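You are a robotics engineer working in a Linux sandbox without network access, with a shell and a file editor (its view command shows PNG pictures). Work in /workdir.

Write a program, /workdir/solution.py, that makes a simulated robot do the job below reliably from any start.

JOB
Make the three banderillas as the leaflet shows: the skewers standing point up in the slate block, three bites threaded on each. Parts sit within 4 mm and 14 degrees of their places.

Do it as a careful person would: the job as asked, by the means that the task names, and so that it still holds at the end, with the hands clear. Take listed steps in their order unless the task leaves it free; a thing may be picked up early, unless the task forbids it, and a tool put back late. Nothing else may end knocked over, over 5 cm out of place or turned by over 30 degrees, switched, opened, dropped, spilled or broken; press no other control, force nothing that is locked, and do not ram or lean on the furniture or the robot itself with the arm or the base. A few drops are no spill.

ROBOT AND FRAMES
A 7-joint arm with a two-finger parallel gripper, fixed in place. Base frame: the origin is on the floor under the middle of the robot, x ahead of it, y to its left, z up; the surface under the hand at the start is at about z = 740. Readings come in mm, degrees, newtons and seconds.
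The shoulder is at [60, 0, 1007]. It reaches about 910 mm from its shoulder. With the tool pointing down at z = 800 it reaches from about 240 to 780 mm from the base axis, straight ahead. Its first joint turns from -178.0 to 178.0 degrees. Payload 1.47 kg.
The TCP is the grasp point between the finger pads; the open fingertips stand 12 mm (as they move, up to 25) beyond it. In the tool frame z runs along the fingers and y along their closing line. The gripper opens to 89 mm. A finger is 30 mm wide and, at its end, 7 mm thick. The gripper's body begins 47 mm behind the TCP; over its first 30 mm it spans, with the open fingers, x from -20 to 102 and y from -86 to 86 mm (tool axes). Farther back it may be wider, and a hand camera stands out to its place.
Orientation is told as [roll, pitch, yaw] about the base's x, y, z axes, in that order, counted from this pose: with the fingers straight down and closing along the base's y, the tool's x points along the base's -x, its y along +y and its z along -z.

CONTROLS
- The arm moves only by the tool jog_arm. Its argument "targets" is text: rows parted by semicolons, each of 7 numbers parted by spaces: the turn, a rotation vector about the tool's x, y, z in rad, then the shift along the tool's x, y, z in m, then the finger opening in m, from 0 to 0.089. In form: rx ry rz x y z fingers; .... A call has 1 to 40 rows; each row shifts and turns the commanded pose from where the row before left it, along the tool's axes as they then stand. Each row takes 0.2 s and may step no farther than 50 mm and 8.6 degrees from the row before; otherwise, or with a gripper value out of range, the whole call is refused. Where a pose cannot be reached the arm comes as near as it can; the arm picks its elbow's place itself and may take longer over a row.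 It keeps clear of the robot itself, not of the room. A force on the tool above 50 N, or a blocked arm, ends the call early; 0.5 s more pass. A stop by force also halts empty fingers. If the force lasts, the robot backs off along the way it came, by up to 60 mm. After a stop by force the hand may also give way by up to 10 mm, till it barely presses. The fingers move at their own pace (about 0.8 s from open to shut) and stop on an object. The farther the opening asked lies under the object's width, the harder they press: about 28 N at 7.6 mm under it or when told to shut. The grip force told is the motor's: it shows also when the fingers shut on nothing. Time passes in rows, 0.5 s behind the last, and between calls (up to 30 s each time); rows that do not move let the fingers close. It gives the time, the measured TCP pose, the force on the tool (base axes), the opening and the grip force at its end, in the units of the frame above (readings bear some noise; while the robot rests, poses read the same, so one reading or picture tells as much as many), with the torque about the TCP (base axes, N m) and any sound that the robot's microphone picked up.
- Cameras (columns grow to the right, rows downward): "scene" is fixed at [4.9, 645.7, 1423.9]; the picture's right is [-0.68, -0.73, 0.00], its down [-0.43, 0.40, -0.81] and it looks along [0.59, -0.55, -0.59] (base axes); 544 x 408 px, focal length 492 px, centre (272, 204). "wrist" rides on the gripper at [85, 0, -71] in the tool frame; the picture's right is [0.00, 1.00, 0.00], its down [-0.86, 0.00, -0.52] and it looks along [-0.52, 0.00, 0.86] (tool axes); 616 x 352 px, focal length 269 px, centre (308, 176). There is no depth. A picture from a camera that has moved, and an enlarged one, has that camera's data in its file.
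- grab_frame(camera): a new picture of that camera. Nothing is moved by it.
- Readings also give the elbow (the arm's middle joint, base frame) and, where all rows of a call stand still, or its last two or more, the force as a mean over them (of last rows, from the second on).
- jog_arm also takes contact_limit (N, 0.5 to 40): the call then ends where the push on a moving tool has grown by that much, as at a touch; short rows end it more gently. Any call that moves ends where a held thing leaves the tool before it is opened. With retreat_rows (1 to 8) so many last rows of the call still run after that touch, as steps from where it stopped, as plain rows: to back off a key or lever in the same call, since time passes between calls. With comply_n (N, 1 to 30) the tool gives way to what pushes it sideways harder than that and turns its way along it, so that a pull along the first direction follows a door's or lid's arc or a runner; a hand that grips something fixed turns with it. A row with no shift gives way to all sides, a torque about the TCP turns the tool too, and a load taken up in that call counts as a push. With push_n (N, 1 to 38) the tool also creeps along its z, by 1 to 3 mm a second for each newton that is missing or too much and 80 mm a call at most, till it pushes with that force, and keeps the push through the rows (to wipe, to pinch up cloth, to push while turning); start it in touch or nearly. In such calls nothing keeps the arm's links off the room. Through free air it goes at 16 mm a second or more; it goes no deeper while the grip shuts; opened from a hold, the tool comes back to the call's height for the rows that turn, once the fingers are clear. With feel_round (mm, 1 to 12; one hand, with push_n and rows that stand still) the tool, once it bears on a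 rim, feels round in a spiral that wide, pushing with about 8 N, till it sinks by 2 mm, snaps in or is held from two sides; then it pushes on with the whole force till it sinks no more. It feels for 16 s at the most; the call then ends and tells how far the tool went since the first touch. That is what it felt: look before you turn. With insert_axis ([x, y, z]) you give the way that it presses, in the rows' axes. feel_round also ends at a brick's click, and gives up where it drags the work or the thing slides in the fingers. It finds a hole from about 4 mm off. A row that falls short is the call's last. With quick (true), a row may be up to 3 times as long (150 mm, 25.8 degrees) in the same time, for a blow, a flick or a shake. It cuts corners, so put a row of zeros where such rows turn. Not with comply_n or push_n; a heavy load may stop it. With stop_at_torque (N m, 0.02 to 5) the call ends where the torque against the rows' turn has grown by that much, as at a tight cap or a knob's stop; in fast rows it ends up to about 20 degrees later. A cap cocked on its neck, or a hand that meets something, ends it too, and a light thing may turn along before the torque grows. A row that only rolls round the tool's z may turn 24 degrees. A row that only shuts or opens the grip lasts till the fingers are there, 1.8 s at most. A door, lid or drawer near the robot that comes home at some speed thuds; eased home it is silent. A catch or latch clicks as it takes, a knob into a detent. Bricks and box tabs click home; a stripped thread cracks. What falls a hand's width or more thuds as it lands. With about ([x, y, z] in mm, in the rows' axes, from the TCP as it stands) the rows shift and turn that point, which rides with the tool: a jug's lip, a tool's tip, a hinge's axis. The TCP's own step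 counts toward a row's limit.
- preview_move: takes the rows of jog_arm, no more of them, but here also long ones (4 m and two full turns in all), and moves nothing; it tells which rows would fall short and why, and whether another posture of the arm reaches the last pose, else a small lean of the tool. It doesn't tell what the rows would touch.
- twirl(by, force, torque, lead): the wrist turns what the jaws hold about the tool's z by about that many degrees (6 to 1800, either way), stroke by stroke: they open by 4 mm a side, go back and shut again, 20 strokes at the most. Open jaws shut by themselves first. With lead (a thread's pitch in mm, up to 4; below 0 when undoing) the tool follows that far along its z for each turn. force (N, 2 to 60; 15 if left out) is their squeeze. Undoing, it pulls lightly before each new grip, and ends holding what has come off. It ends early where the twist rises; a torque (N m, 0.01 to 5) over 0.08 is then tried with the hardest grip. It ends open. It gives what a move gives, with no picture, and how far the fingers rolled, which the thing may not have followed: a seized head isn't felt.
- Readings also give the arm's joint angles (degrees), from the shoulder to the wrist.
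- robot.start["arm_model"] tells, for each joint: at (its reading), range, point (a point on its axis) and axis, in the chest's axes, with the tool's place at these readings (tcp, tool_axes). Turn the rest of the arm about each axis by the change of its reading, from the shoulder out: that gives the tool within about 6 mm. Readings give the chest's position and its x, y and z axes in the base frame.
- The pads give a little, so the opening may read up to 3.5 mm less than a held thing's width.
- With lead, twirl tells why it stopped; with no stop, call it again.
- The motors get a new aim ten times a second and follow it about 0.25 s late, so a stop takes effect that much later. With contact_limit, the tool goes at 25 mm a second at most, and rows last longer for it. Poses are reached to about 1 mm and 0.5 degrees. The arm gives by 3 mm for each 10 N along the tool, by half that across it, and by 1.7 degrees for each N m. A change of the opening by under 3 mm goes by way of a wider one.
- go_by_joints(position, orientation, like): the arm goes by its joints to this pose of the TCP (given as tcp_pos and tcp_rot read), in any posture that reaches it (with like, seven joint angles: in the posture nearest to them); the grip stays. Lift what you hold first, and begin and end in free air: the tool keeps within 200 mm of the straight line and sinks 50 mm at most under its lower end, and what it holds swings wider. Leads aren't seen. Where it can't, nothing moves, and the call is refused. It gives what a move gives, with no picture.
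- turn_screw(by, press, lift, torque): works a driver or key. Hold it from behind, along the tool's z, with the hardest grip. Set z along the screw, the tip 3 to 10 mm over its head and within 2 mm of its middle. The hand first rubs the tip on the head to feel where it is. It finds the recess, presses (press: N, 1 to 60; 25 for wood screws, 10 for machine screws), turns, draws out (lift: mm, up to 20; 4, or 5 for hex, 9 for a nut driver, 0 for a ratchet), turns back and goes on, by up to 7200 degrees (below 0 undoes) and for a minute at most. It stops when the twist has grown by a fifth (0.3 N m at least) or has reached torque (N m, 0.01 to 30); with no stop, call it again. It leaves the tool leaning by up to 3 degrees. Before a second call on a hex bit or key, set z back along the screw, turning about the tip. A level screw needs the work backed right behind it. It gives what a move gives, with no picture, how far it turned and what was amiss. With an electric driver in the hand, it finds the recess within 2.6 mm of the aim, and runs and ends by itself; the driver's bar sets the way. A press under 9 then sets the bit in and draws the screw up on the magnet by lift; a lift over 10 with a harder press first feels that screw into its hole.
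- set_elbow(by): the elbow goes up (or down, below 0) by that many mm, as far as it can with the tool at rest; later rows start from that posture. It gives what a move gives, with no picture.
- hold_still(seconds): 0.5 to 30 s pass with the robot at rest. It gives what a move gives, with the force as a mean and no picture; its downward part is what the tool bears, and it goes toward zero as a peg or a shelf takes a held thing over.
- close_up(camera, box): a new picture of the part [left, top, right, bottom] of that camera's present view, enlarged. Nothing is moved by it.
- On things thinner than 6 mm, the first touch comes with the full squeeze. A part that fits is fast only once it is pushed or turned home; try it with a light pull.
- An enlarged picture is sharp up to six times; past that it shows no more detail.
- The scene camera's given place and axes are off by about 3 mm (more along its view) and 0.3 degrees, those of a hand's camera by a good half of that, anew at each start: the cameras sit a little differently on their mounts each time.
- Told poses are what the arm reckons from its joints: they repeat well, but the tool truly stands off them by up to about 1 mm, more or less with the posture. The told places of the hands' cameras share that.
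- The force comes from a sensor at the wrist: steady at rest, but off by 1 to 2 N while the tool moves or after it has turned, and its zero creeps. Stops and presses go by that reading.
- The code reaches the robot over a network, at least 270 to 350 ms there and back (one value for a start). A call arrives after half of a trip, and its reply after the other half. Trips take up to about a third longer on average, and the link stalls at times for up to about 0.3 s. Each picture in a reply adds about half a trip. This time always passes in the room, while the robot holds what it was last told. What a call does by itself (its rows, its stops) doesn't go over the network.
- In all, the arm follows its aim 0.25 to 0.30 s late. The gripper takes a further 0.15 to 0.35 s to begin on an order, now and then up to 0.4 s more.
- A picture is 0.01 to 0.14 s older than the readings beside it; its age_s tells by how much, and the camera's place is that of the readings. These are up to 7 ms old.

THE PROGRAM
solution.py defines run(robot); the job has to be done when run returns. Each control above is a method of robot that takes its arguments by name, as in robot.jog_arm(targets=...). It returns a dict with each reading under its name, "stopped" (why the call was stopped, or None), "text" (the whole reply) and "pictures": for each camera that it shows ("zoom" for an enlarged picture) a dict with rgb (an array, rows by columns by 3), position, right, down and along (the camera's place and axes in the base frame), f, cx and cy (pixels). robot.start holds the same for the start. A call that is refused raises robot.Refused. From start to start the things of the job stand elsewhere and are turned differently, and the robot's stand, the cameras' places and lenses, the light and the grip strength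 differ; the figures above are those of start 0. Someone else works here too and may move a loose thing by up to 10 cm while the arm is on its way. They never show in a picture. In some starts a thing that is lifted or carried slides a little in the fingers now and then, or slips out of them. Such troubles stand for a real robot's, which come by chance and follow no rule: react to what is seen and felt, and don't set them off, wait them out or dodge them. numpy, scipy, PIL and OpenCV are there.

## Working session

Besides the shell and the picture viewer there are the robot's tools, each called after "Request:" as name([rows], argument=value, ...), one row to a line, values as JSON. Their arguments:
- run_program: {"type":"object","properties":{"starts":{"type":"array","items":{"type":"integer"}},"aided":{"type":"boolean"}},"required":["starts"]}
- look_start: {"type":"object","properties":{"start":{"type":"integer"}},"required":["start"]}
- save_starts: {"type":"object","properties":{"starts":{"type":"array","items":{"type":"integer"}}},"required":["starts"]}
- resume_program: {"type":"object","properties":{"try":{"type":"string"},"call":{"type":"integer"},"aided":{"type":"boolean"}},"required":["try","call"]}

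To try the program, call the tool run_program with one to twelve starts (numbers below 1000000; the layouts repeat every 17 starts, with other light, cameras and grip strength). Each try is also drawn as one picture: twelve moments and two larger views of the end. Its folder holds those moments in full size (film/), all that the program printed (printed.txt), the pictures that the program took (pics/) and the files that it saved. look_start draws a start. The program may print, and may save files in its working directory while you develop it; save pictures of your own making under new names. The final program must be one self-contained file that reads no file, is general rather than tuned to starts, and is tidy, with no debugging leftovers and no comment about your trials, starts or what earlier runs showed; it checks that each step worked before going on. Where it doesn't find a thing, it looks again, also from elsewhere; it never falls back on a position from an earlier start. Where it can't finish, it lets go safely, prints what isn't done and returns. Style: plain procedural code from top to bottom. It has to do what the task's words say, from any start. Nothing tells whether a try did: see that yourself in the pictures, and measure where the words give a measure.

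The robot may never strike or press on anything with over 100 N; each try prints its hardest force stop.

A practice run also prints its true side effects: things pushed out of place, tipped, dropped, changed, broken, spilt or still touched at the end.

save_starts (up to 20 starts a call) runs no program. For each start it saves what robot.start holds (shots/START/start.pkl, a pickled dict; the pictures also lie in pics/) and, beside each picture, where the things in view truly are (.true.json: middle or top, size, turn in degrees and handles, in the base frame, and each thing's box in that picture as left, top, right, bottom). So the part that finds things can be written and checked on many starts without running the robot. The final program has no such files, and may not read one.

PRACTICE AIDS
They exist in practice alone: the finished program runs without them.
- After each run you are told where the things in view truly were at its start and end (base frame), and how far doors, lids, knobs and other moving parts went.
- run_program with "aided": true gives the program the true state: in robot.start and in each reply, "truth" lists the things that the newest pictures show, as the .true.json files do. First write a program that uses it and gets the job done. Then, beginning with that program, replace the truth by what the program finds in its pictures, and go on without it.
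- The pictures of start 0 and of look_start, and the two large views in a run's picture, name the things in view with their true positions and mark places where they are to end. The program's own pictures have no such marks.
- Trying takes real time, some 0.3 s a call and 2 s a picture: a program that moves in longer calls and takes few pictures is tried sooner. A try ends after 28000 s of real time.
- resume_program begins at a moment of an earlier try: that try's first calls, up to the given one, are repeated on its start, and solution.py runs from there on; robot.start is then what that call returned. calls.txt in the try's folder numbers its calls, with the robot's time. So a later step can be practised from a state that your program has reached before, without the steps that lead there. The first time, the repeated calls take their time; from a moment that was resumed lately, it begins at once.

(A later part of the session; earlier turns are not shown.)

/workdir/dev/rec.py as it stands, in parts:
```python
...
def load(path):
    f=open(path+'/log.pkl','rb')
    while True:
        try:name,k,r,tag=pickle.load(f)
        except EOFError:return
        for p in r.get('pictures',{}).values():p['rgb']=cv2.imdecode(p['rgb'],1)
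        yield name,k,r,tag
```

```bash
cd /workdir; ls; ls runs dev; cat dev/lib0.py; cat dev/rec.py; cat solution.py
```

```text
dev
mont.py
pics
runs
shots
solution.py
start0
t1.py
dev:
__pycache__
lib0.py
rec.py

runs:
002_start1
003_start1
004_start1
005_start1
006_start1
007_start1
008_start1
009_start1
010_start1
011_start1
012_start1
013_start1
014_start20
014_start24
014_start25
014_start26
014_start29
014_start30
014_start32
014_start33
import numpy as np, cv2, time, pickle
from scipy.spatial.transform import Rotation as Rot
R0=np.diag([-1.,1,-1]); UP=np.array([0,0,1.])
S={}
def unit(v): v=np.asarray(v,float); return v/np.linalg.norm(v)
def rv(v): return cv2.Rodrigues(np.asarray(v,float))[0]
def vr(R): return Rot.from_matrix(R).as_rotvec()
def toolR(yaw,tilt=0,roll=0):
    # tilt>0: fingers point toward the heading yaw (camera underneath/behind)
    return rv([0,0,np.radians(yaw)])@rv([0,-np.radians(tilt),0])@rv([np.radians(roll),0,0])@R0
def note(r):
    if 'tcp_pos' in r:
        S['p']=np.array(r['tcp_pos']);S['R']=Rot.from_euler('xyz',r['tcp_rot'],degrees=True).as_matrix()@R0
        S['q']=np.array(r['joint angles']);S['r']=r
    return r
def init(robot):
    S['robot']=robot;note(robot.start);S['w']=robot.start.get('width',88)
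    S['m']=robot.start.get('arm_model') or pickle.load(open('/workdir/shots/0/start.pkl','rb'))['arm_model']
def fk(q):
    m=S['m'];R=np.eye(3);t=np.array([0,0,1007.]);ax=[];pt=[]
    for i in range(7):
        a=unit(m['axis'][i]);p=np.array(m['point'][i])
        ax.append(R@a);pt.append(R@p+t)
        Ri=rv(a*np.radians(q[i]-m['at'][i]));t=t+R@(p-Ri@p);R=R@Ri
    P=R@m['tcp']+t;ax=np.array(ax);pt=np.array(pt)
    return P,R@np.array(m['tool_axes']).T,np.vstack([np.cross(ax,P-pt).T/300,ax.T]),pt
def ik(p,R,q=None):
    az=np.degrees(np.arctan2(p[1],p[0]-60));yaw=np.degrees(np.arctan2(-R[0,1],R[1,1]))
    q0=np.array([az,20,0,110,0,80,(az-yaw+180)%360-180]);q=q0.copy() if q is None else np.array(q,float)
    lo,hi=np.array(S['m']['range']).T
    for it in range(60):
        P,Q,J,_=fk(q);e=np.r_[(p-P)/300,vr(R@Q.T)]
        if np.linalg.norm(e)<1e-3:return q
        d=J.T@np.linalg.solve(J@J.T+1e-3*np.eye(6),e);q=np.clip(q+np.degrees(d)*min(1,0.4/abs(d).max()),lo,hi)
def rep(tag=''):
    r=S['r'];print(tag,r['time_s'],r['tcp_pos'],r['tcp_rot'],'F',r['ft_force'],'w',r['width'],r['finger_force'],'q',np.round(S['q']).astype(int).tolist(),'el',r['elbow'][2],r['stopped'])
def move(p=None,R=None,w=None,step=30,turn=8,**k):
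    p=S['p'] if p is None else np.asarray(p,float);R=S['R'] if R is None else R
    if w is not None:S['w']=w
    p0,Ra=S['p'],S['R'];a=vr(Ra.T@R)
    n=int(max(1,np.ceil(np.linalg.norm(p-p0)/step),np.ceil(np.degrees(np.linalg.norm(a))/turn)))
    rows=[np.r_[a/n,(Ra@rv(a*i/n)).T@(p-p0)/n/1000,S['w']/1000] for i in range(n)]
    r=note(S['robot'].jog_arm(targets=';'.join(' '.join('%.6f'%x for x in r) for r in rows),**k))
    rep('move err %s %.2f'%(np.round(S['p']-p,1),np.degrees(np.linalg.norm(vr(S['R'].T@R)))));return r
def grip(w):
    S['w']=w;r=note(S['robot'].jog_arm(targets='0 0 0 0 0 0 %f'%(w/1000)));rep('grip');return r
def goj(p,R,like=None):
    q=ik(np.array(p,float),R) if like is None else like
    print('like',np.round(q))
    note(S['robot'].go_by_joints(position=list(map(float,p)),orientation=Rot.from_matrix(R@R0).as_euler('xyz',degrees=True).tolist(),like=list(map(float,q))));rep('goj')
def proj(c,P):
    d=np.asarray(P)-c['position'];z=d@c['along'];return np.stack([c['cx']+c['f']*(d@c['right'])/z,c['cy']+c['f']*(d@c['down'])/z],-1),z
def wristcam():
    R=S['R'];return dict(position=S['p']+R@[85,0,-70],right=R[:,1],down=R@[-.855,0,-.518],along=R@[-.518,0,.855],f=268.6,cx=308,cy=176)
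def zoom(cam,P,s):
    if cam=='scene' and 'scene' not in S:S['scene']=S['robot'].grab_frame(camera='scene')['pictures']['scene']
    c=wristcam() if cam=='wrist' else S['scene']
    (u,v),z=proj(c,P);h=min(c['cy'],max(s*c['f']/z,c['cy']/6));w=h*c['cx']/c['cy']
    u=np.clip(u,w,2*c['cx']-w);v=np.clip(v,h,2*c['cy']-h)
    return S['robot'].close_up(camera=cam,box=[float(x) for x in(u-w,v-h,u+w,v+h)])
def truth(name,near):
    T=S['robot'].grab_frame(camera='wrist')['truth']
    T=[t for t in T if t['name']==name]
    t=min(T,key=lambda t:np.linalg.norm(np.array(t['centre'])-near)) if T else None
    print('TRUTH',t);return t
SHOULDER=np.array([60.,0,1007])
LIM=np.array([[-175,175],[-116,118],[-175,175],[-3,181],[-175,175],[-95,178],[-175,175.]])
def rz(a):
    c,s=np.cos(a),np.sin(a);o=np.zeros_like(c)
    return np.stack([c,-s,o,s,c,o,o,o,o+1],-1).reshape(np.shape(a)+(3,3))
RX=np.array([[1.,0,0],[0,0,-1],[0,1,0]])
def fk2(q):
    q=np.radians(q);R3=rz(q[0])@RX.T@rz(q[1])@RX@rz(q[2]);E=SHOULDER+R3@[52.5,0,293]
    R4=R3@RX@rz(np.pi-q[3]);W=E+R4@[77.5,-342.5,0];R6=R4@RX@rz(q[4])@RX@rz(q[5]);R7=R6@RX.T@rz(q[6])
    return W+76*R6[:,0]+247*R7[:,2],R7,E,W
def ik(p,R,q=None):
    q7=np.radians(np.arange(-165,165.1,1.))
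    R6=R@rz(-q7)@RX
    W=p-247*R[:,2]-76*R6[:,:,0]
    s6=np.einsum('nji,nj->ni',R6,SHOULDER-W);D=np.linalg.norm(s6,axis=1)
    a,b=np.hypot(52.5,293),np.hypot(77.5,342.5)
    c=(a*a+b*b-D*D)/(2*a*b)
    q4=np.arccos(np.clip(c,-1,1))-np.arctan2(52.5,293)-np.arctan2(77.5,342.5)
    s4=np.array([-77.5,342.5,0])-rz(-q4)@[52.5,293,0]
    sn=s6[:,2]/s4[:,0];ok=(abs(c)<1)&(abs(sn)<1);out=[]
    for q5 in(np.arcsin(np.clip(sn,-1,1)),np.pi-np.arcsin(np.clip(sn,-1,1))):
        q6=np.arctan2(-s4[:,1],s4[:,0]*np.cos(q5))-np.arctan2(s6[:,1],s6[:,0])
        R3=R6@rz(-q6)@RX.T@rz(-q5)@RX.T@rz(-q4)@RX.T
        sg=np.where(R3[:,2,0]<0,1,-1)
        q1=np.arctan2(sg*R3[:,1,2],sg*R3[:,0,2]);q2=sg*np.arccos(np.clip(R3[:,2,2],-1,1));q3=np.arctan2(sg*R3[:,2,1],-sg*R3[:,2,0])
        Q=(np.degrees(np.stack([q1,q2,q3,np.pi-q4,q5,q6,q7],1))+180)%360-180
        out.append(Q[ok])
    Q=np.vstack(out);Q=Q[((Q>LIM[:,0]+8)&(Q<LIM[:,1]-8)).all(1)]
    if not len(Q):return None
    return Q[np.argmin(abs(Q[:,2])+0.3*abs(Q[:,4]))]
def goq(q):
    p,R,_,_=fk2(q)
    note(S['robot'].go_by_joints(position=list(map(float,p)),orientation=Rot.from_matrix(R@R0).as_euler('xyz',degrees=True).tolist(),like=list(map(float,q))));rep('goq %s'%q.round())
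def route(a,b,depth=0):
    P=np.array([fk2(a+(b-a)*t)[0] for t in np.linspace(0,1,13)]);L=np.linspace(P[0],P[-1],13)
    if depth>2 or(np.linalg.norm(P-L,axis=1).max()<150 and P[:,2].min()>min(P[0,2],P[-1,2])-25):return [b]
    m=(a+b)/2;T=L[6]+[0,0,30]
    for i in range(10):
        p=fk2(m)[0];J=np.array([fk2(m+np.eye(7)[j])[0]-p for j in(0,1,3)]).T
        m[[0,1,3]]+=np.clip(np.linalg.solve(J.T@J+np.eye(3),J.T@(T-p)),-10,10)
    return route(a,m,depth+1)+route(m,b,depth+1)
def goj(p,R):
    for q in route(S['q'],ik(np.array(p,float),R)):goq(q)
import pickle,cv2,time
class Rec:
    """Proxy that logs every call and reply."""
    def __init__(s,robot):
        s.r=robot;s.start=robot.start;s.Refused=robot.Refused;s.f=open('log.pkl','wb');s.tag=None;s.n=0;s.put('start',{},robot.start)
    def put(s,name,k,r):
        r=dict(r);r['pictures']={c:dict(p,rgb=cv2.imencode('.png',p['rgb'])[1]) for c,p in r.get('pictures',{}).items()}
        pickle.dump((name,k,r,s.tag() if callable(s.tag) else s.tag),s.f);s.f.flush()
    def __getattr__(s,name):
        def call(**k):
            s.n+=1
            try:r=getattr(s.r,name)(**k)
            except s.Refused as e:
                s.put(name,k,{'refused':str(e)});raise
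            s.put(name,k,r);return r
        return call
def load(path):
    f=open(path+'/log.pkl','rb')
    while True:
        try:name,k,r,tag=pickle.load(f)
        except EOFError:return
        for p in r.get('pictures',{}).values():p['rgb']=cv2.imdecode(p['rgb'],1)
        yield name,k,r,tag
import sys;sys.path.insert(0,'/workdir/dev')
import lib0
from lib0 import *
from rec import Rec
lib0.rep=lambda *a:None
def run(robot):
    robot=Rec(robot);init(robot);S['w']=89
    seen={}
    for az in (-15,15,45):
        a=np.radians(az)
        goj([60+400*np.cos(a),400*np.sin(a),1060],toolR(180+az,-45))
        if az==-15:
            robot.tag='fingers89';robot.close_up(camera='wrist',box=[154,176,462,352])
            grip(50);robot.tag='fingers50';robot.close_up(camera='wrist',box=[205,176,411,294]);grip(8)
        robot.tag='survey';r=robot.grab_frame(camera='wrist')
        for t in r['truth']:
            c=t['centre'];k=(t['name'],tuple(c))
            if t['name']=='slate block':sl=t
            if t['size'][0]<40 and k not in seen and (az==45 or np.degrees(np.arctan2(c[1],c[0]-60))<az+15):
                seen[k]=t;robot.tag=('far',t);zoom('wrist',c,75 if t['name']=='skewer' else 40)
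    grip(40)
    c=np.array(sl['centre']);az=np.degrees(np.arctan2(c[1],c[0]-60))
    for y in(-90,0,90):
        R=toolR(180+az+y,-30)
        try:goj(c+[0,0,190]-55*R[:,2],R)
        except Exception as e:print(e);continue
        robot.tag='slate';robot.grab_frame(camera='wrist');zoom('wrist',c,90)
    T=[t for t in seen.values() if t['centre'][0]<725]
    T.sort(key=lambda t:-(45<t['tilt']<135 and t['name']!='skewer')*2-(t['foot_top_z'][0]>745)-(t['name'] in('cocktail onion','black olive'))*.7-np.random.rand())
    for t in T[:3]:
        c=np.array(t['centre']);R=toolR(180+np.degrees(np.arctan2(c[1],c[0]-60)),-25)
        try:
            goj(c+[0,0,130]-60*R[:,2],R);move(c+[0,0,25]-60*R[:,2],R)
            robot.tag='hover';robot.grab_frame(camera='wrist');robot.tag=('near',t);zoom('wrist',c,25)
            move(c+[0,0,130]-60*R[:,2],R)
        except Exception as e:print(e)
```

```bash
cd /workdir; cat t1.py; python t1.py | head -80; cat shots/3/pics/000_scene.true.json | head -c 2500; ls runs/014_start20 runs/014_start20/pics
```

```text
import json,pickle,cv2,numpy as np
ims=[]
for s in range(17):
    d=pickle.load(open(f'shots/{s}/start.pkl','rb'))
    T={}
    for c in('scene','wrist'):
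        for t in json.load(open(f'shots/{s}/pics/000_{c}.true.json'))['things']:
            T[(t['name'],tuple(t['centre']))]=t
    p=d['pictures']['scene']
    print('---',s,d['tcp_pos'],d['tcp_rot'],d['chest position'],p['position'],p['along'],p['f'],d['pictures']['wrist']['f'])
    for k in sorted(T):
        t=T[k];print('   ',t['name'],t['centre'],t['size'],t['yaw'],t['tilt'],t['foot_top_z'],'r=%d'%np.hypot(t['centre'][0]-60,t['centre'][1]))
    ims.append(p['rgb'])
ims.append(ims[0]*0)
for k in range(3):
    a=ims[6*k:6*k+6]
    cv2.imwrite(f'pics/m{k}.png',np.vstack([np.hstack(a[:3]),np.hstack(a[3:])])[:,:,::-1])
--- 0 [442.1, -137.5, 995.5] [0.0, 0.0, 0.0] [-0.0, -0.0, 1007.1] [   4.9  645.7 1423.9] [ 0.5895 -0.5533 -0.5885] 491.8 268.6
    black olive [660.0, -332.0, 751.0] [20.0, 20.0, 23.0] -42.0 0 [740.0, 763.0] r=685
    cheese cube [616.0, 51.0, 750.0] [22.0, 22.0, 20.0] 89.0 0 [740.0, 760.0] r=558
    cheese cube [671.0, 378.0, 750.0] [22.0, 22.0, 20.0] 39.0 0 [740.0, 760.0] r=718
    cherry pepper [458.0, 381.0, 760.0] [28.0, 28.0, 21.0] 58.0 0 [750.0, 771.0] r=550
    cherry pepper [492.0, -94.0, 750.0] [28.0, 28.0, 21.0] 55.0 0 [740.0, 761.0] r=442
    chorizo piece [888.0, -94.0, 749.0] [28.0, 28.0, 18.0] 174.0 0 [740.0, 758.0] r=833
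    cocktail onion [711.0, 190.0, 749.0] [23.0, 23.0, 19.0] 10.0 0 [740.0, 759.0] r=678
    green olive [534.0, -343.0, 753.0] [22.0, 22.0, 26.0] 166.0 0 [740.0, 766.0] r=585
    green olive [582.0, 116.0, 753.0] [22.0, 22.0, 26.0] -57.0 0 [740.0, 766.0] r=534
    skewer [666.0, 247.0, 746.0] [12.0, 12.0, 124.0] 87.0 90 [740.0, 752.0] r=654
    skewer [709.0, -227.0, 746.0] [12.0, 12.0, 124.0] 82.0 90 [740.0, 752.0] r=687
    skewer [755.0, -63.0, 746.0] [12.0, 12.0, 124.0] 111.0 90 [740.0, 752.0] r=697
    slate block [412.0, 88.0, 756.0] [250.0, 68.0, 32.0] 147.0 0 [740.0, 772.0] r=362
    small board [595.0, -180.0, 745.0] [190.0, 130.0, 10.0] -90.0 0 [740.0, 750.0] r=564
--- 1 [463.0, -44.6, 1066.3] [0.0, -0.1, -0.1] [-0.3, -0.2, 1007.1] [ 150.7  832.9 1399.4] [ 0.4947 -0.6423 -0.5854] 520.0 268.6
    black olive [742.0, 249.0, 751.0] [20.0, 20.0, 23.0] 9.0 0 [740.0, 763.0] r=726
    cheese cube [396.0, 193.0, 750.0] [22.0, 22.0, 20.0] -130.0 0 [740.0, 760.0] r=387
    cheese cube [885.0, -5.0, 750.0] [22.0, 22.0, 20.0] 12.0 0 [740.0, 760.0] r=825
    cherry pepper [535.0, 506.0, 760.0] [28.0, 28.0, 21.0] 13.0 0 [750.0, 771.0] r=694
    cherry pepper [703.0, -15.0, 750.0] [28.0, 28.0, 21.0] -117.0 180 [740.0, 761.0] r=643
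    chorizo piece [624.0, 286.0, 749.0] [28.0, 28.0, 18.0] 27.0 0 [740.0, 758.0] r=632
    cocktail onion [425.0, 252.0, 749.0] [23.0, 23.0, 19.0] 46.0 0 [740.0, 759.0] r=443
    green olive [360.0, 323.0, 753.0] [22.0, 22.0, 26.0] -108.0 0 [740.0, 766.0] r=440
    green olive [495.0, 298.0, 753.0] [22.0, 22.0, 26.0] -148.0 0 [740.0, 766.0] r=527
    skewer [698.0, 437.0, 746.0] [12.0, 12.0, 124.0] 74.0 90 [740.0, 752.0] r=773
    skewer [699.0, -116.0, 746.0] [12.0, 12.0, 124.0] 74.0 90 [740.0, 752.0] r=649
    skewer [810.0, -1.0, 746.0] [12.0, 12.0, 124.0] 88.0 90 [740.0, 752.0] r=750
    slate block [597.0, 128.0, 756.0] [250.0, 68.0, 32.0] -25.0 0 [740.0, 772.0] r=552
    small board [595.0, -80.0, 745.0] [190.0, 130.0, 10.0] -90.0 0 [740.0, 750.0] r=540
--- 2 [380.2, -138.9, 1092.1] [0.0, 0.0, 0.0] [0.1, -0.0, 1007.0] [ 146.6  686.8 1591.8] [ 0.3649 -0.5559 -0.7468] 491.1 268.6
    black olive [651.0, -156.0, 751.0] [20.0, 20.0, 23.0] 1.0 0 [740.0, 763.0] r=611
    cheese cube [588.0, 534.0, 760.0] [22.0, 22.0, 20.0] -74.0 0 [750.0, 770.0] r=750
    cheese cube [638.0, 129.0, 750.0] [22.0, 22.0, 20.0] 92.0 0 [740.0, 760.0] r=592
    cherry pepper [687.0, 71.0, 750.0] [28.0, 28.0, 21.0] -137.0 0 [740.0, 761.0] r=631
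    cherry pepper [800.0, -20.0, 750.0] [28.0, 28.0, 21.0] -151.0 0 [740.0, 761.0] r=740
    chorizo piece [448.0, -114.0, 759.0] [28.0, 28.0, 18.0] 153.0 0 [750.0, 768.0] r=404
    cocktail onion [693.0, 202.0, 749.0] [23.0, 23.0, 19.0] -155.0 0 [740.0, 759.0] r=664
    green olive [601.0, 437.0, 763.0] [22.0, 22.0, 26.0] 28.0 0 [750.0, 776.0] r=695
    green olive [683.0, 251.0, 753.0] [22.0, 22.0, 26.0] -123.0 0 [740.0, 766.0] r=671
    skewer [688.0, 405.0, 746.0] [12.0, 12.0, 124.0] 92.0 90 [740.0, 752.0] r=747
    skewer [710.0, -101.0, 746.0] [12.0, 12.0, 124.0] 90.0 90 [740.0, 752.0] r=657
    skewer [746.0, -74.0, 746.0] [12.0, 12.0, 124.0] 95.0 90 [740.0, 752.0] r=689
    slate block [422.0, 177.0, 756.0] [250.0, 68.0, 32.0] -28.0 0 [740.0, 772.0] r=402
    small board [503.0, -104.0, 745.0] [190.0, 130.0, 10.0] -104.0 0 [740.0, 750.0] r=455
--- 3 [448.1, 290.3, 1014.4] [0.0, 0.1, 0.0] [0.0, -0.1, 1007.0] [ 295.2 -707.  1456.2] [ 0.2696  0.7036 -0.6575] 480.4 268.6
    black olive [659.0, -73.0, 751.0] [20.0, 20.0, 23.0] 30.0 0 [740.0, 763.0] r=603
    cheese cube [636.0, -305.0, 751.0] [22.0, 22.0, 20.0] 139.0 90 [740.0, 762.0] r=651
    cheese cube [692.0, 9.0, 750.0] [22.0, 22.0, 20.0] -2.0 0 [740.0, 760.0] r=632
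    cherry pepper [742.0, -87.0, 750.0] [28.0, 28.0, 21.0] -53.0 0 [740.0, 761.0] r=687
    cherry pepper [754.0, 198.0, 750.0] [28.0, 28.0, 21.0] 157.0 0 [740.0, 761.0] r=721
    chorizo piece [644.0, 35.0, 749.0] [28.0, 28.0, 18.0] -125.0 0 [740.0, 758.0] r=585
    cocktail onion [729.0, 55.0, 749.0] [23.0, 23.0, 19.0] -85.0 0 [740.0, 759.0] r=671
    green olive [434.0, 62.0, 753.0] [22.0, 22.0, 26.0] 58.0 0 [740.0, 766.0] r=379
    green olive [721.0, -216.0, 750.0] [22.0, 22.0, 26.0] 9.0 93 [735.0, 766.0] r=695
    skewer [670.0, -345.0, 746.0] [12.0, 12.0, 124.0] 83.0 90 [740.0, 752.0] r=700
    skewer [699.0, 242.0, 746.0] [12.0, 12.0, 124.0] 85.0 90 [740.0, 752.0] r=683
    skewer [751.0, -218.0, 746.0] [12.0, 12.0, 124.0] 81.0 90 [740.0, 752.0] r=724
    slate block [548.0, -29.0, 756.0] [250.0, 68.0, 32.0] -99.0 0 [740.0, 772.0] r=488
    small board [595.0, 240.0, 745.0] [190.0, 130.0, 10.0] -90.0 0 [740.0, 750.0] r=586
--- 4 [245.3, 312.0, 995.3] [0.0, -0.1, 0.0] [-0.1, 0.1, 1006.9] [ 219.   682.8 1600.5] [ 0.416  -0.4543 -0.7877] 502.8 268.6
    black olive [694.0, 244.0, 751.0] [20.0, 20.0, 23.0] 163.0 0 [740.0, 763.0] r=679
    cheese cube [642.0, 185.0, 750.0] [22.0, 22.0, 20.0] 135.0 0 [740.0, 760.0] r=610
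    cheese cube [687.0, 293.0, 750.0] [22.0, 22.0, 20.0] -21.0 0 [740.0, 760.0] r=692
    cherry pepper [630.0, 299.0, 750.0] [28.0, 28.0, 21.0] -54.0 0 [740.0, 761.0] r=643
    cherry pepper [726.0, -67.0, 750.0] [28.0, 28.0, 21.0] -49.0 180 [740.0, 761.0] r=669
    chorizo piece [504.0, 16.0, 759.0] [28.0, 28.0, 18.0] -114.0 0 [750.0, 768.0] r=444
    cocktail onion [444.0, 215.0, 749.0] [23.0, 23.0, 19.0] -7.0 0 [740.0, 759.0] r=440
    green olive [485.0, 494.0, 763.0] [22.0, 22.0, 26.0] -116.0 0 [750.0, 776.0] r=651
    green olive [765.0, 137.0, 753.0] [22.0, 22.0, 26.0] -121.0 0 [740.0, 766.0] r=718
    skewer [682.0, 503.0, 746.0] [12.0, 12.0, 124.0] 95.0 90 [740.0, 752.0] r=799
    skewer [694.0, -43.0, 746.0] [12.0, 12.0, 124.0] 112.0 90 [740.0, 752.0] r=635
    skewer [760.0, -26.0, 746.0] [12.0, 12.0, 124.0] 102.0 90 [740.0, 752.0] r=700
    slate block [520.0, 277.0, 756.0] [250.0, 68.0, 32.0] -88.0 0 [740.0, 772.0] r=536
    small board [538.0, 525.0, 745.0] [190.0, 130.0, 10.0] -83.0 0 [740.0, 750.0] r=710
--- 5 [454.9, -86.1, 996.7] [0.0, 0.0, 0.0] [0.2, -0.0, 1006.9] [ 437.9  737.  1410.8] [ 0.1331 -0.7876 -0.6016] 481.4 268.6
    black olive [453.0, -95.0, 751.0] [20.0, 20.0, 23.0] 12.0 0 [740.0, 763.0] r=404
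    cheese cube [630.0, 47.0, 750.0] [22.0, 22.0, 20.0] 118.0 0 [740.0, 760.0] r=571
    cheese cube [678.0, 309.0, 750.0] [22.0, 22.0, 20.0] -24.0 0 [740.0, 760.0] r=690
    cherry pepper [732.0, 103.0, 750.0] [28.0, 28.0, 21.0] -24.0 0 [740.0, 761.0] r=679
{"time_s": 0.0, "things": [{"name": "slate block", "centre": [548.0, -29.0, 756.0], "size": [250.0, 68.0, 32.0], "yaw": -99.0, "tilt": 0, "foot_top_z": [740.0, 772.0], "box": [242, 188, 299, 285]}, {"name": "skewer", "centre": [699.0, 242.0, 746.0], "size": [12.0, 12.0, 124.0], "yaw": 85.0, "tilt": 90, "foot_top_z": [740.0, 752.0], "box": [277, 138, 293, 165]}, {"name": "cheese cube", "centre": [692.0, 9.0, 750.0], "size": [22.0, 22.0, 20.0], "yaw": -2.0, "tilt": 0, "foot_top_z": [740.0, 760.0], "box": [316, 200, 329, 214]}, {"name": "cherry pepper", "centre": [754.0, 198.0, 750.0], "size": [28.0, 28.0, 21.0], "yaw": 157.0, "tilt": 0, "foot_top_z": [740.0, 761.0], "box": [307, 150, 318, 161]}, {"name": "green olive", "centre": [434.0, 62.0, 753.0], "size": [22.0, 22.0, 26.0], "yaw": 58.0, "tilt": 0, "foot_top_z": [740.0, 766.0], "box": [199, 212, 210, 225]}, {"name": "skewer", "centre": [751.0, -218.0, 746.0], "size": [12.0, 12.0, 124.0], "yaw": 81.0, "tilt": 90, "foot_top_z": [740.0, 752.0], "box": [384, 249, 414, 298]}, {"name": "chorizo piece", "centre": [644.0, 35.0, 749.0], "size": [28.0, 28.0, 18.0], "yaw": -125.0, "tilt": 0, "foot_top_z": [740.0, 758.0], "box": [292, 199, 304, 212]}, {"name": "cocktail onion", "centre": [729.0, 55.0, 749.0], "size": [23.0, 23.0, 19.0], "yaw": -85.0, "tilt": 0, "foot_top_z": [740.0, 759.0], "box": [323, 186, 333, 197]}, {"name": "black olive", "centre": [659.0, -73.0, 751.0], "size": [20.0, 20.0, 23.0], "yaw": 30.0, "tilt": 0, "foot_top_z": [740.0, 763.0], "box": [320, 228, 330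, 241]}, {"name": "skewer", "centre": [670.0, -345.0, 746.0], "size": [12.0, 12.0, 124.0], "yaw": 83.0, "tilt": 90, "foot_top_z": [740.0, 752.0], "box": [382, 308, 417, 371]}, {"name": "cheese cube", "centre": [636.0, -305.0, 751.0], "size": [22.0, 22.0, 20.0], "yaw": 139.0, "tilt": 90, "foot_top_z": [740.0, 762.0], "box": [363, 315, 379, 335]}, {"name": "cherry pepper", "centre": [742.0, -87.0, 750.0], "size": [28.0, 28.0, 21.0], "yaw": -53.0, "tilt": 0, "foot_top_z": [740.0, 761.0], "box": [356, 223, 370, 236]}, {"name": "green olive", "centre": [721.0, -216.0, 750.0], "size": [22.0, 22.0, 26.0], "yaw": 9.0, "tilt": 93, "foot_top_z": [735.0, 766.0], "box": [379, 268, 395, 283]}, {"name": "small board", "centre": [595.0, 240.0, 745.0], "size": [190.0, 130.0, 10.0], "yaw": -90.0, "tilt": 0, "foot_top_z": [740.0, 750.0], "box": [214, 136, 286, 190]}]}runs/014_start20:
calls.txt
film
film.png
log.pkl
pics
printed.txt
solution.py

runs/014_start20/pics:
000_scene.json
000_scene.png
000_wrist.json
000_wrist.png
002_zoom.json
002_zoom.png
005_zoom.json
005_zoom.png
007_wrist.json
007_wrist.png
008_zoom.json
008_zoom.png
009_zoom.json
009_zoom.png
010_zoom.json
010_zoom.png
011_zoom.json
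011_zoom.png
012_zoom.json
012_zoom.png
014_zoom.json
014_zoom.png
016_wrist.json
016_wrist.png
017_zoom.json
017_zoom.png
018_zoom.json
018_zoom.png
019_zoom.json
019_zoom.png
020_zoom.json
020_zoom.png
021_zoom.json
021_zoom.png
023_zoom.json
023_zoom.png
025_wrist.json
025_wrist.png
029_wrist.json
029_wrist.png
030_zoom.json
030_zoom.png
032_wrist.json
032_wrist.png
033_zoom.json
033_zoom.png
036_wrist.json
036_wrist.png
037_zoom.json
037_zoom.png
041_wrist.json
041_wrist.png
042_zoom.json
042_zoom.png
047_wrist.json
047_wrist.png
048_zoom.json
048_zoom.png
053_wrist.json
053_wrist.png
054_zoom.json
054_zoom.pngTraceback (most recent call last):
  File "/workdir/t1.py", line 12, in <module>
    t=T[k];print('   ',t['name'],t['centre'],t['size'],t['yaw'],t['tilt'],t['foot_top_z'],'r=%d'%np.hypot(t['centre'][0]-60,t['centre'][1]))
           ~~~~~^^^^^^^^^^^^^^^^^^^^^^^^^^^^^^^^^^^^^^^^^^^^^^^^^^^^^^^^^^^^^^^^^^^^^^^^^^^^^^^^^^^^^^^^^^^^^^^^^^^^^^^^^^^^^^^^^^^^^^^^^^^^
BrokenPipeError: [Errno 32] Broken pipe
```

```bash
cd /workdir; cat > dev/v1.py <<'E'
import sys;sys.path.insert(0,'dev')
from rec import load
import numpy as np,cv2
rows=[]
for s in (20,24,25,26,29,30,32,33):
    ims=[]
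    for n,k,r,tag in load(f'runs/014_start{s}'):
        if tag=='survey' and n=='grab_frame':
            ims.append(r['pictures']['wrist']['rgb'])
            if s==20:
                for t in r['truth']:
                    if t['size'][0]>40:print(t)
    rows.append(np.hstack(ims[::-1]))
cv2.imwrite('pics/sv0.png',np.vstack(rows[:4])[:,:,::-1]);cv2.imwrite('pics/sv1.png',np.vstack(rows[4:])[:,:,::-1])
E
python dev/v1.py
```

```text
{'name': 'slate block', 'centre': [548.0, -29.0, 756.0], 'size': [250.0, 68.0, 32.0], 'yaw': -99.0, 'tilt': 0, 'foot_top_z': [740.0, 772.0]}
{'name': 'small board', 'centre': [539.0, -303.0, 745.0], 'size': [190.0, 130.0, 10.0], 'yaw': -67.0, 'tilt': 0, 'foot_top_z': [740.0, 750.0]}
{'name': 'slate block', 'centre': [548.0, -29.0, 756.0], 'size': [250.0, 68.0, 32.0], 'yaw': -99.0, 'tilt': 0, 'foot_top_z': [740.0, 772.0]}
{'name': 'small board', 'centre': [595.0, 240.0, 745.0], 'size': [190.0, 130.0, 10.0], 'yaw': -90.0, 'tilt': 0, 'foot_top_z': [740.0, 750.0]}
{'name': 'slate block', 'centre': [548.0, -29.0, 756.0], 'size': [250.0, 68.0, 32.0], 'yaw': -99.0, 'tilt': 0, 'foot_top_z': [740.0, 772.0]}
{'name': 'small board', 'centre': [595.0, 240.0, 745.0], 'size': [190.0, 130.0, 10.0], 'yaw': -90.0, 'tilt': 0, 'foot_top_z': [740.0, 750.0]}
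```

View /workdir/pics/sv0.png

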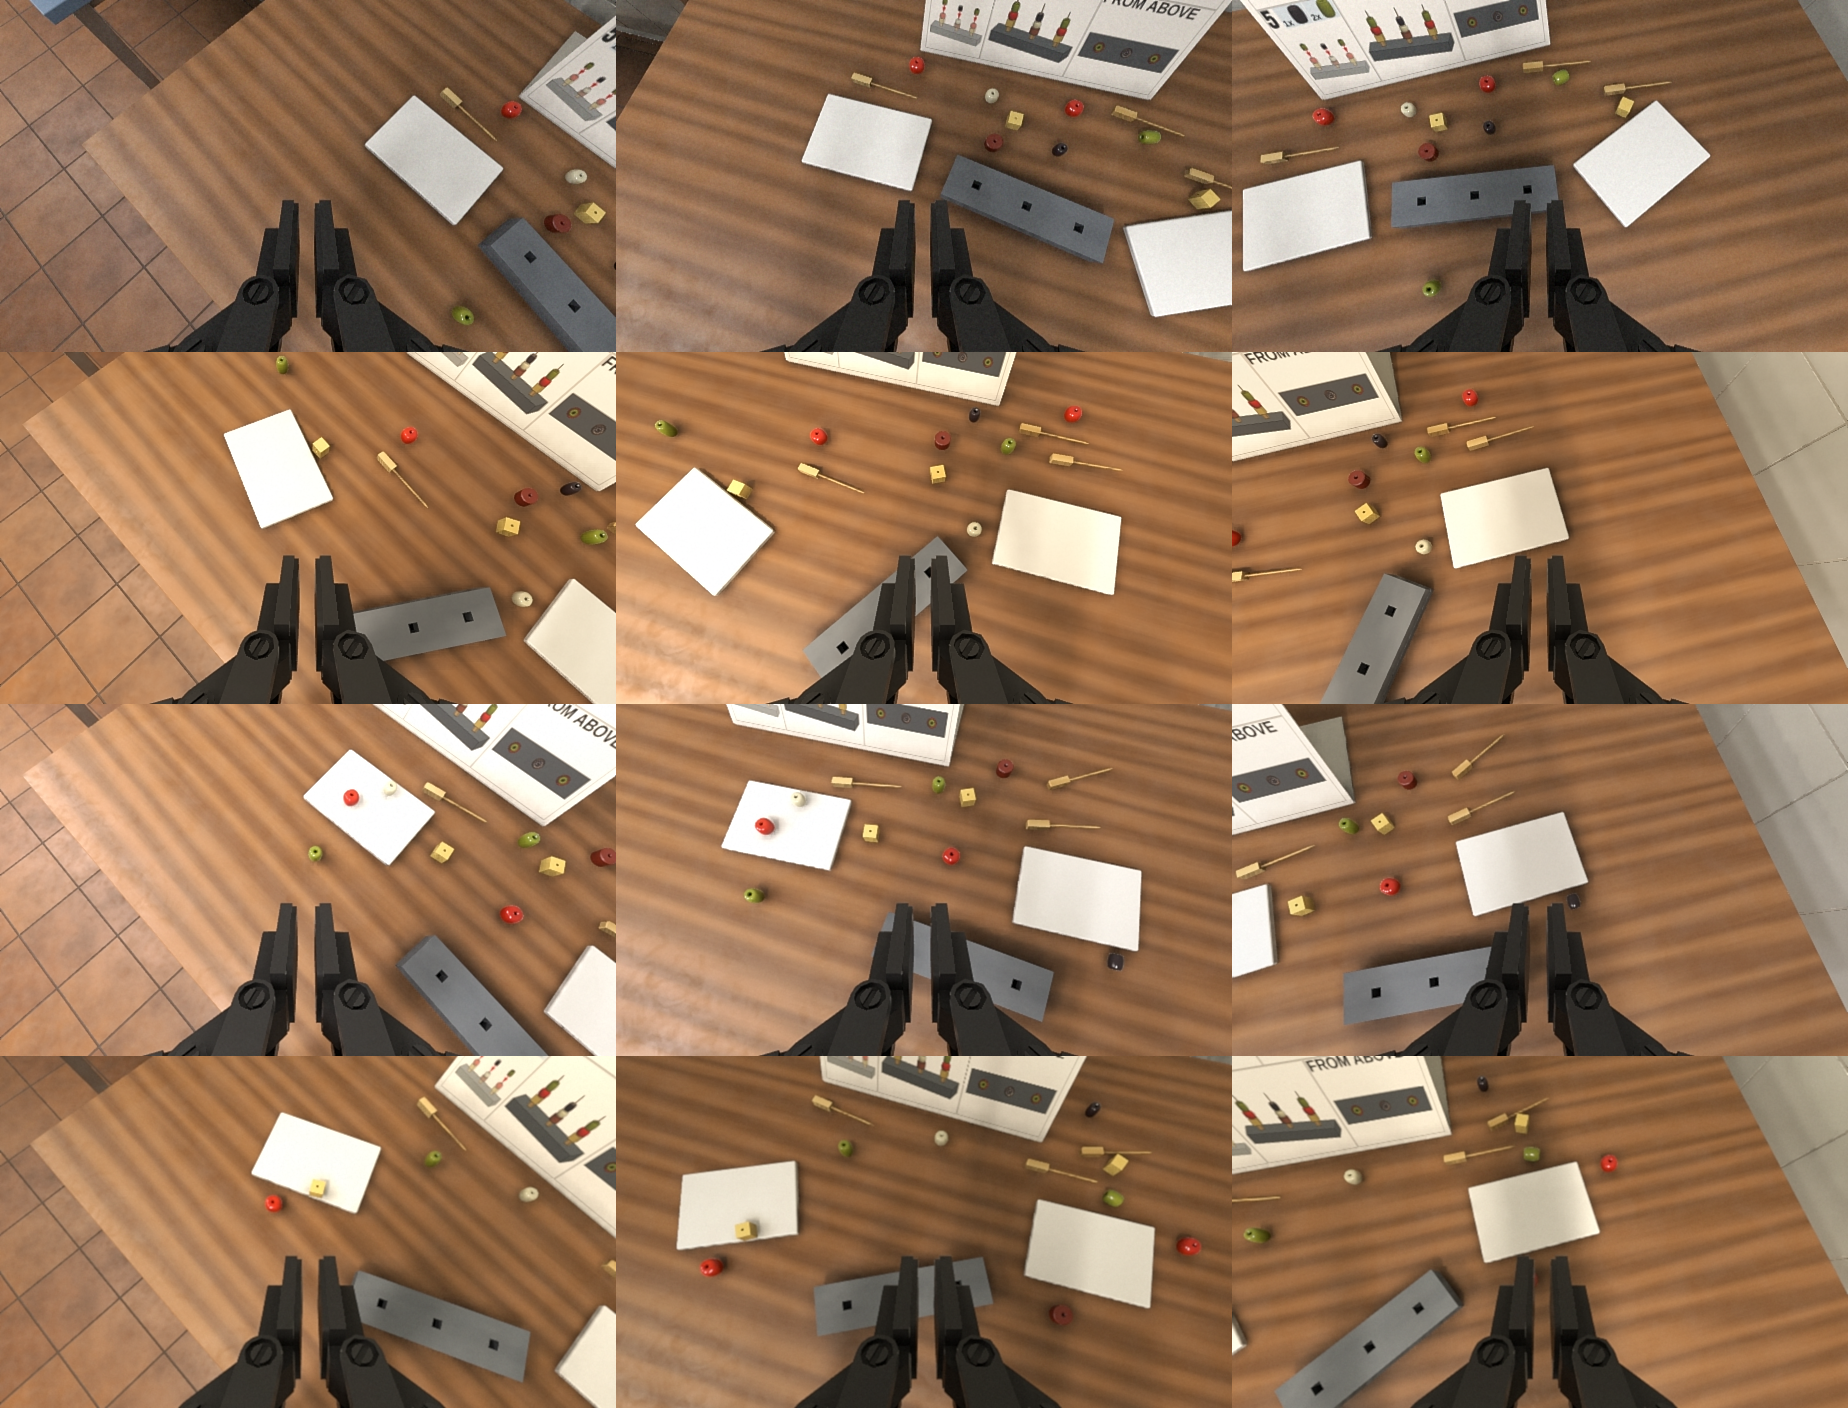

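View /workdir/start0/pics/000_scene.png

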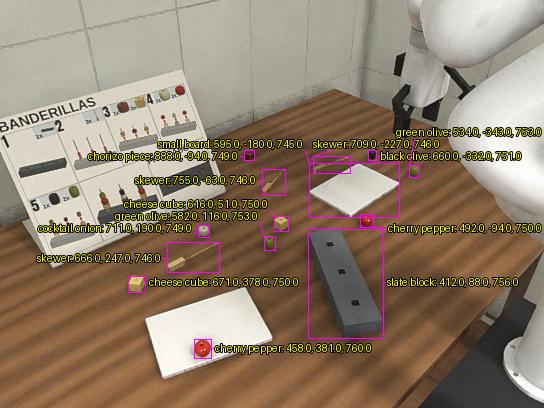

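```bash
cd /workdir; cat > dev/v2.py <<'E'
import sys;sys.path.insert(0,'dev')
from rec import load
import numpy as np,cv2
far=[];near=[];sl=[];fi=[];hov=[]
for s in (20,24,25,26,29,30,32,33):
    for n,k,r,tag in load(f'runs/014_start{s}'):
        if n=='grab_frame' and tag=='hover':hov.append(r['pictures']['wrist']['rgb'])
        if n=='grab_frame' and tag=='slate':sl.append(r['pictures']['wrist']['rgb'])
        if n!='close_up':continue
        im=r['pictures']['zoom']['rgb']
        if tag[0]=='far':
            if tag[1]['name']!='skewer':far.append(cv2.resize(im[:,132:484],(150,150),interpolation=cv2.INTER_AREA))
        elif tag[0]=='near':near.append(cv2.resize(im,(308,176),interpolation=cv2.INTER_AREA))
        elif tag=='slate':pass
        else:fi.append(im)
def mont(a,n,f):
    a=a+[a[0]*0]*(-len(a)%n);cv2.imwrite(f,np.vstack([np.hstack(a[i:i+n]) for i in range(0,len(a),n)])[:,:,::-1])
mont(far,12,'pics/far.png');mont(near,6,'pics/near.png');mont(fi[:6],2,'pics/fi.png');mont(hov[:6]+sl[:3],3,'pics/hov.png')
E
python dev/v2.py
```

```text
(no output)
```

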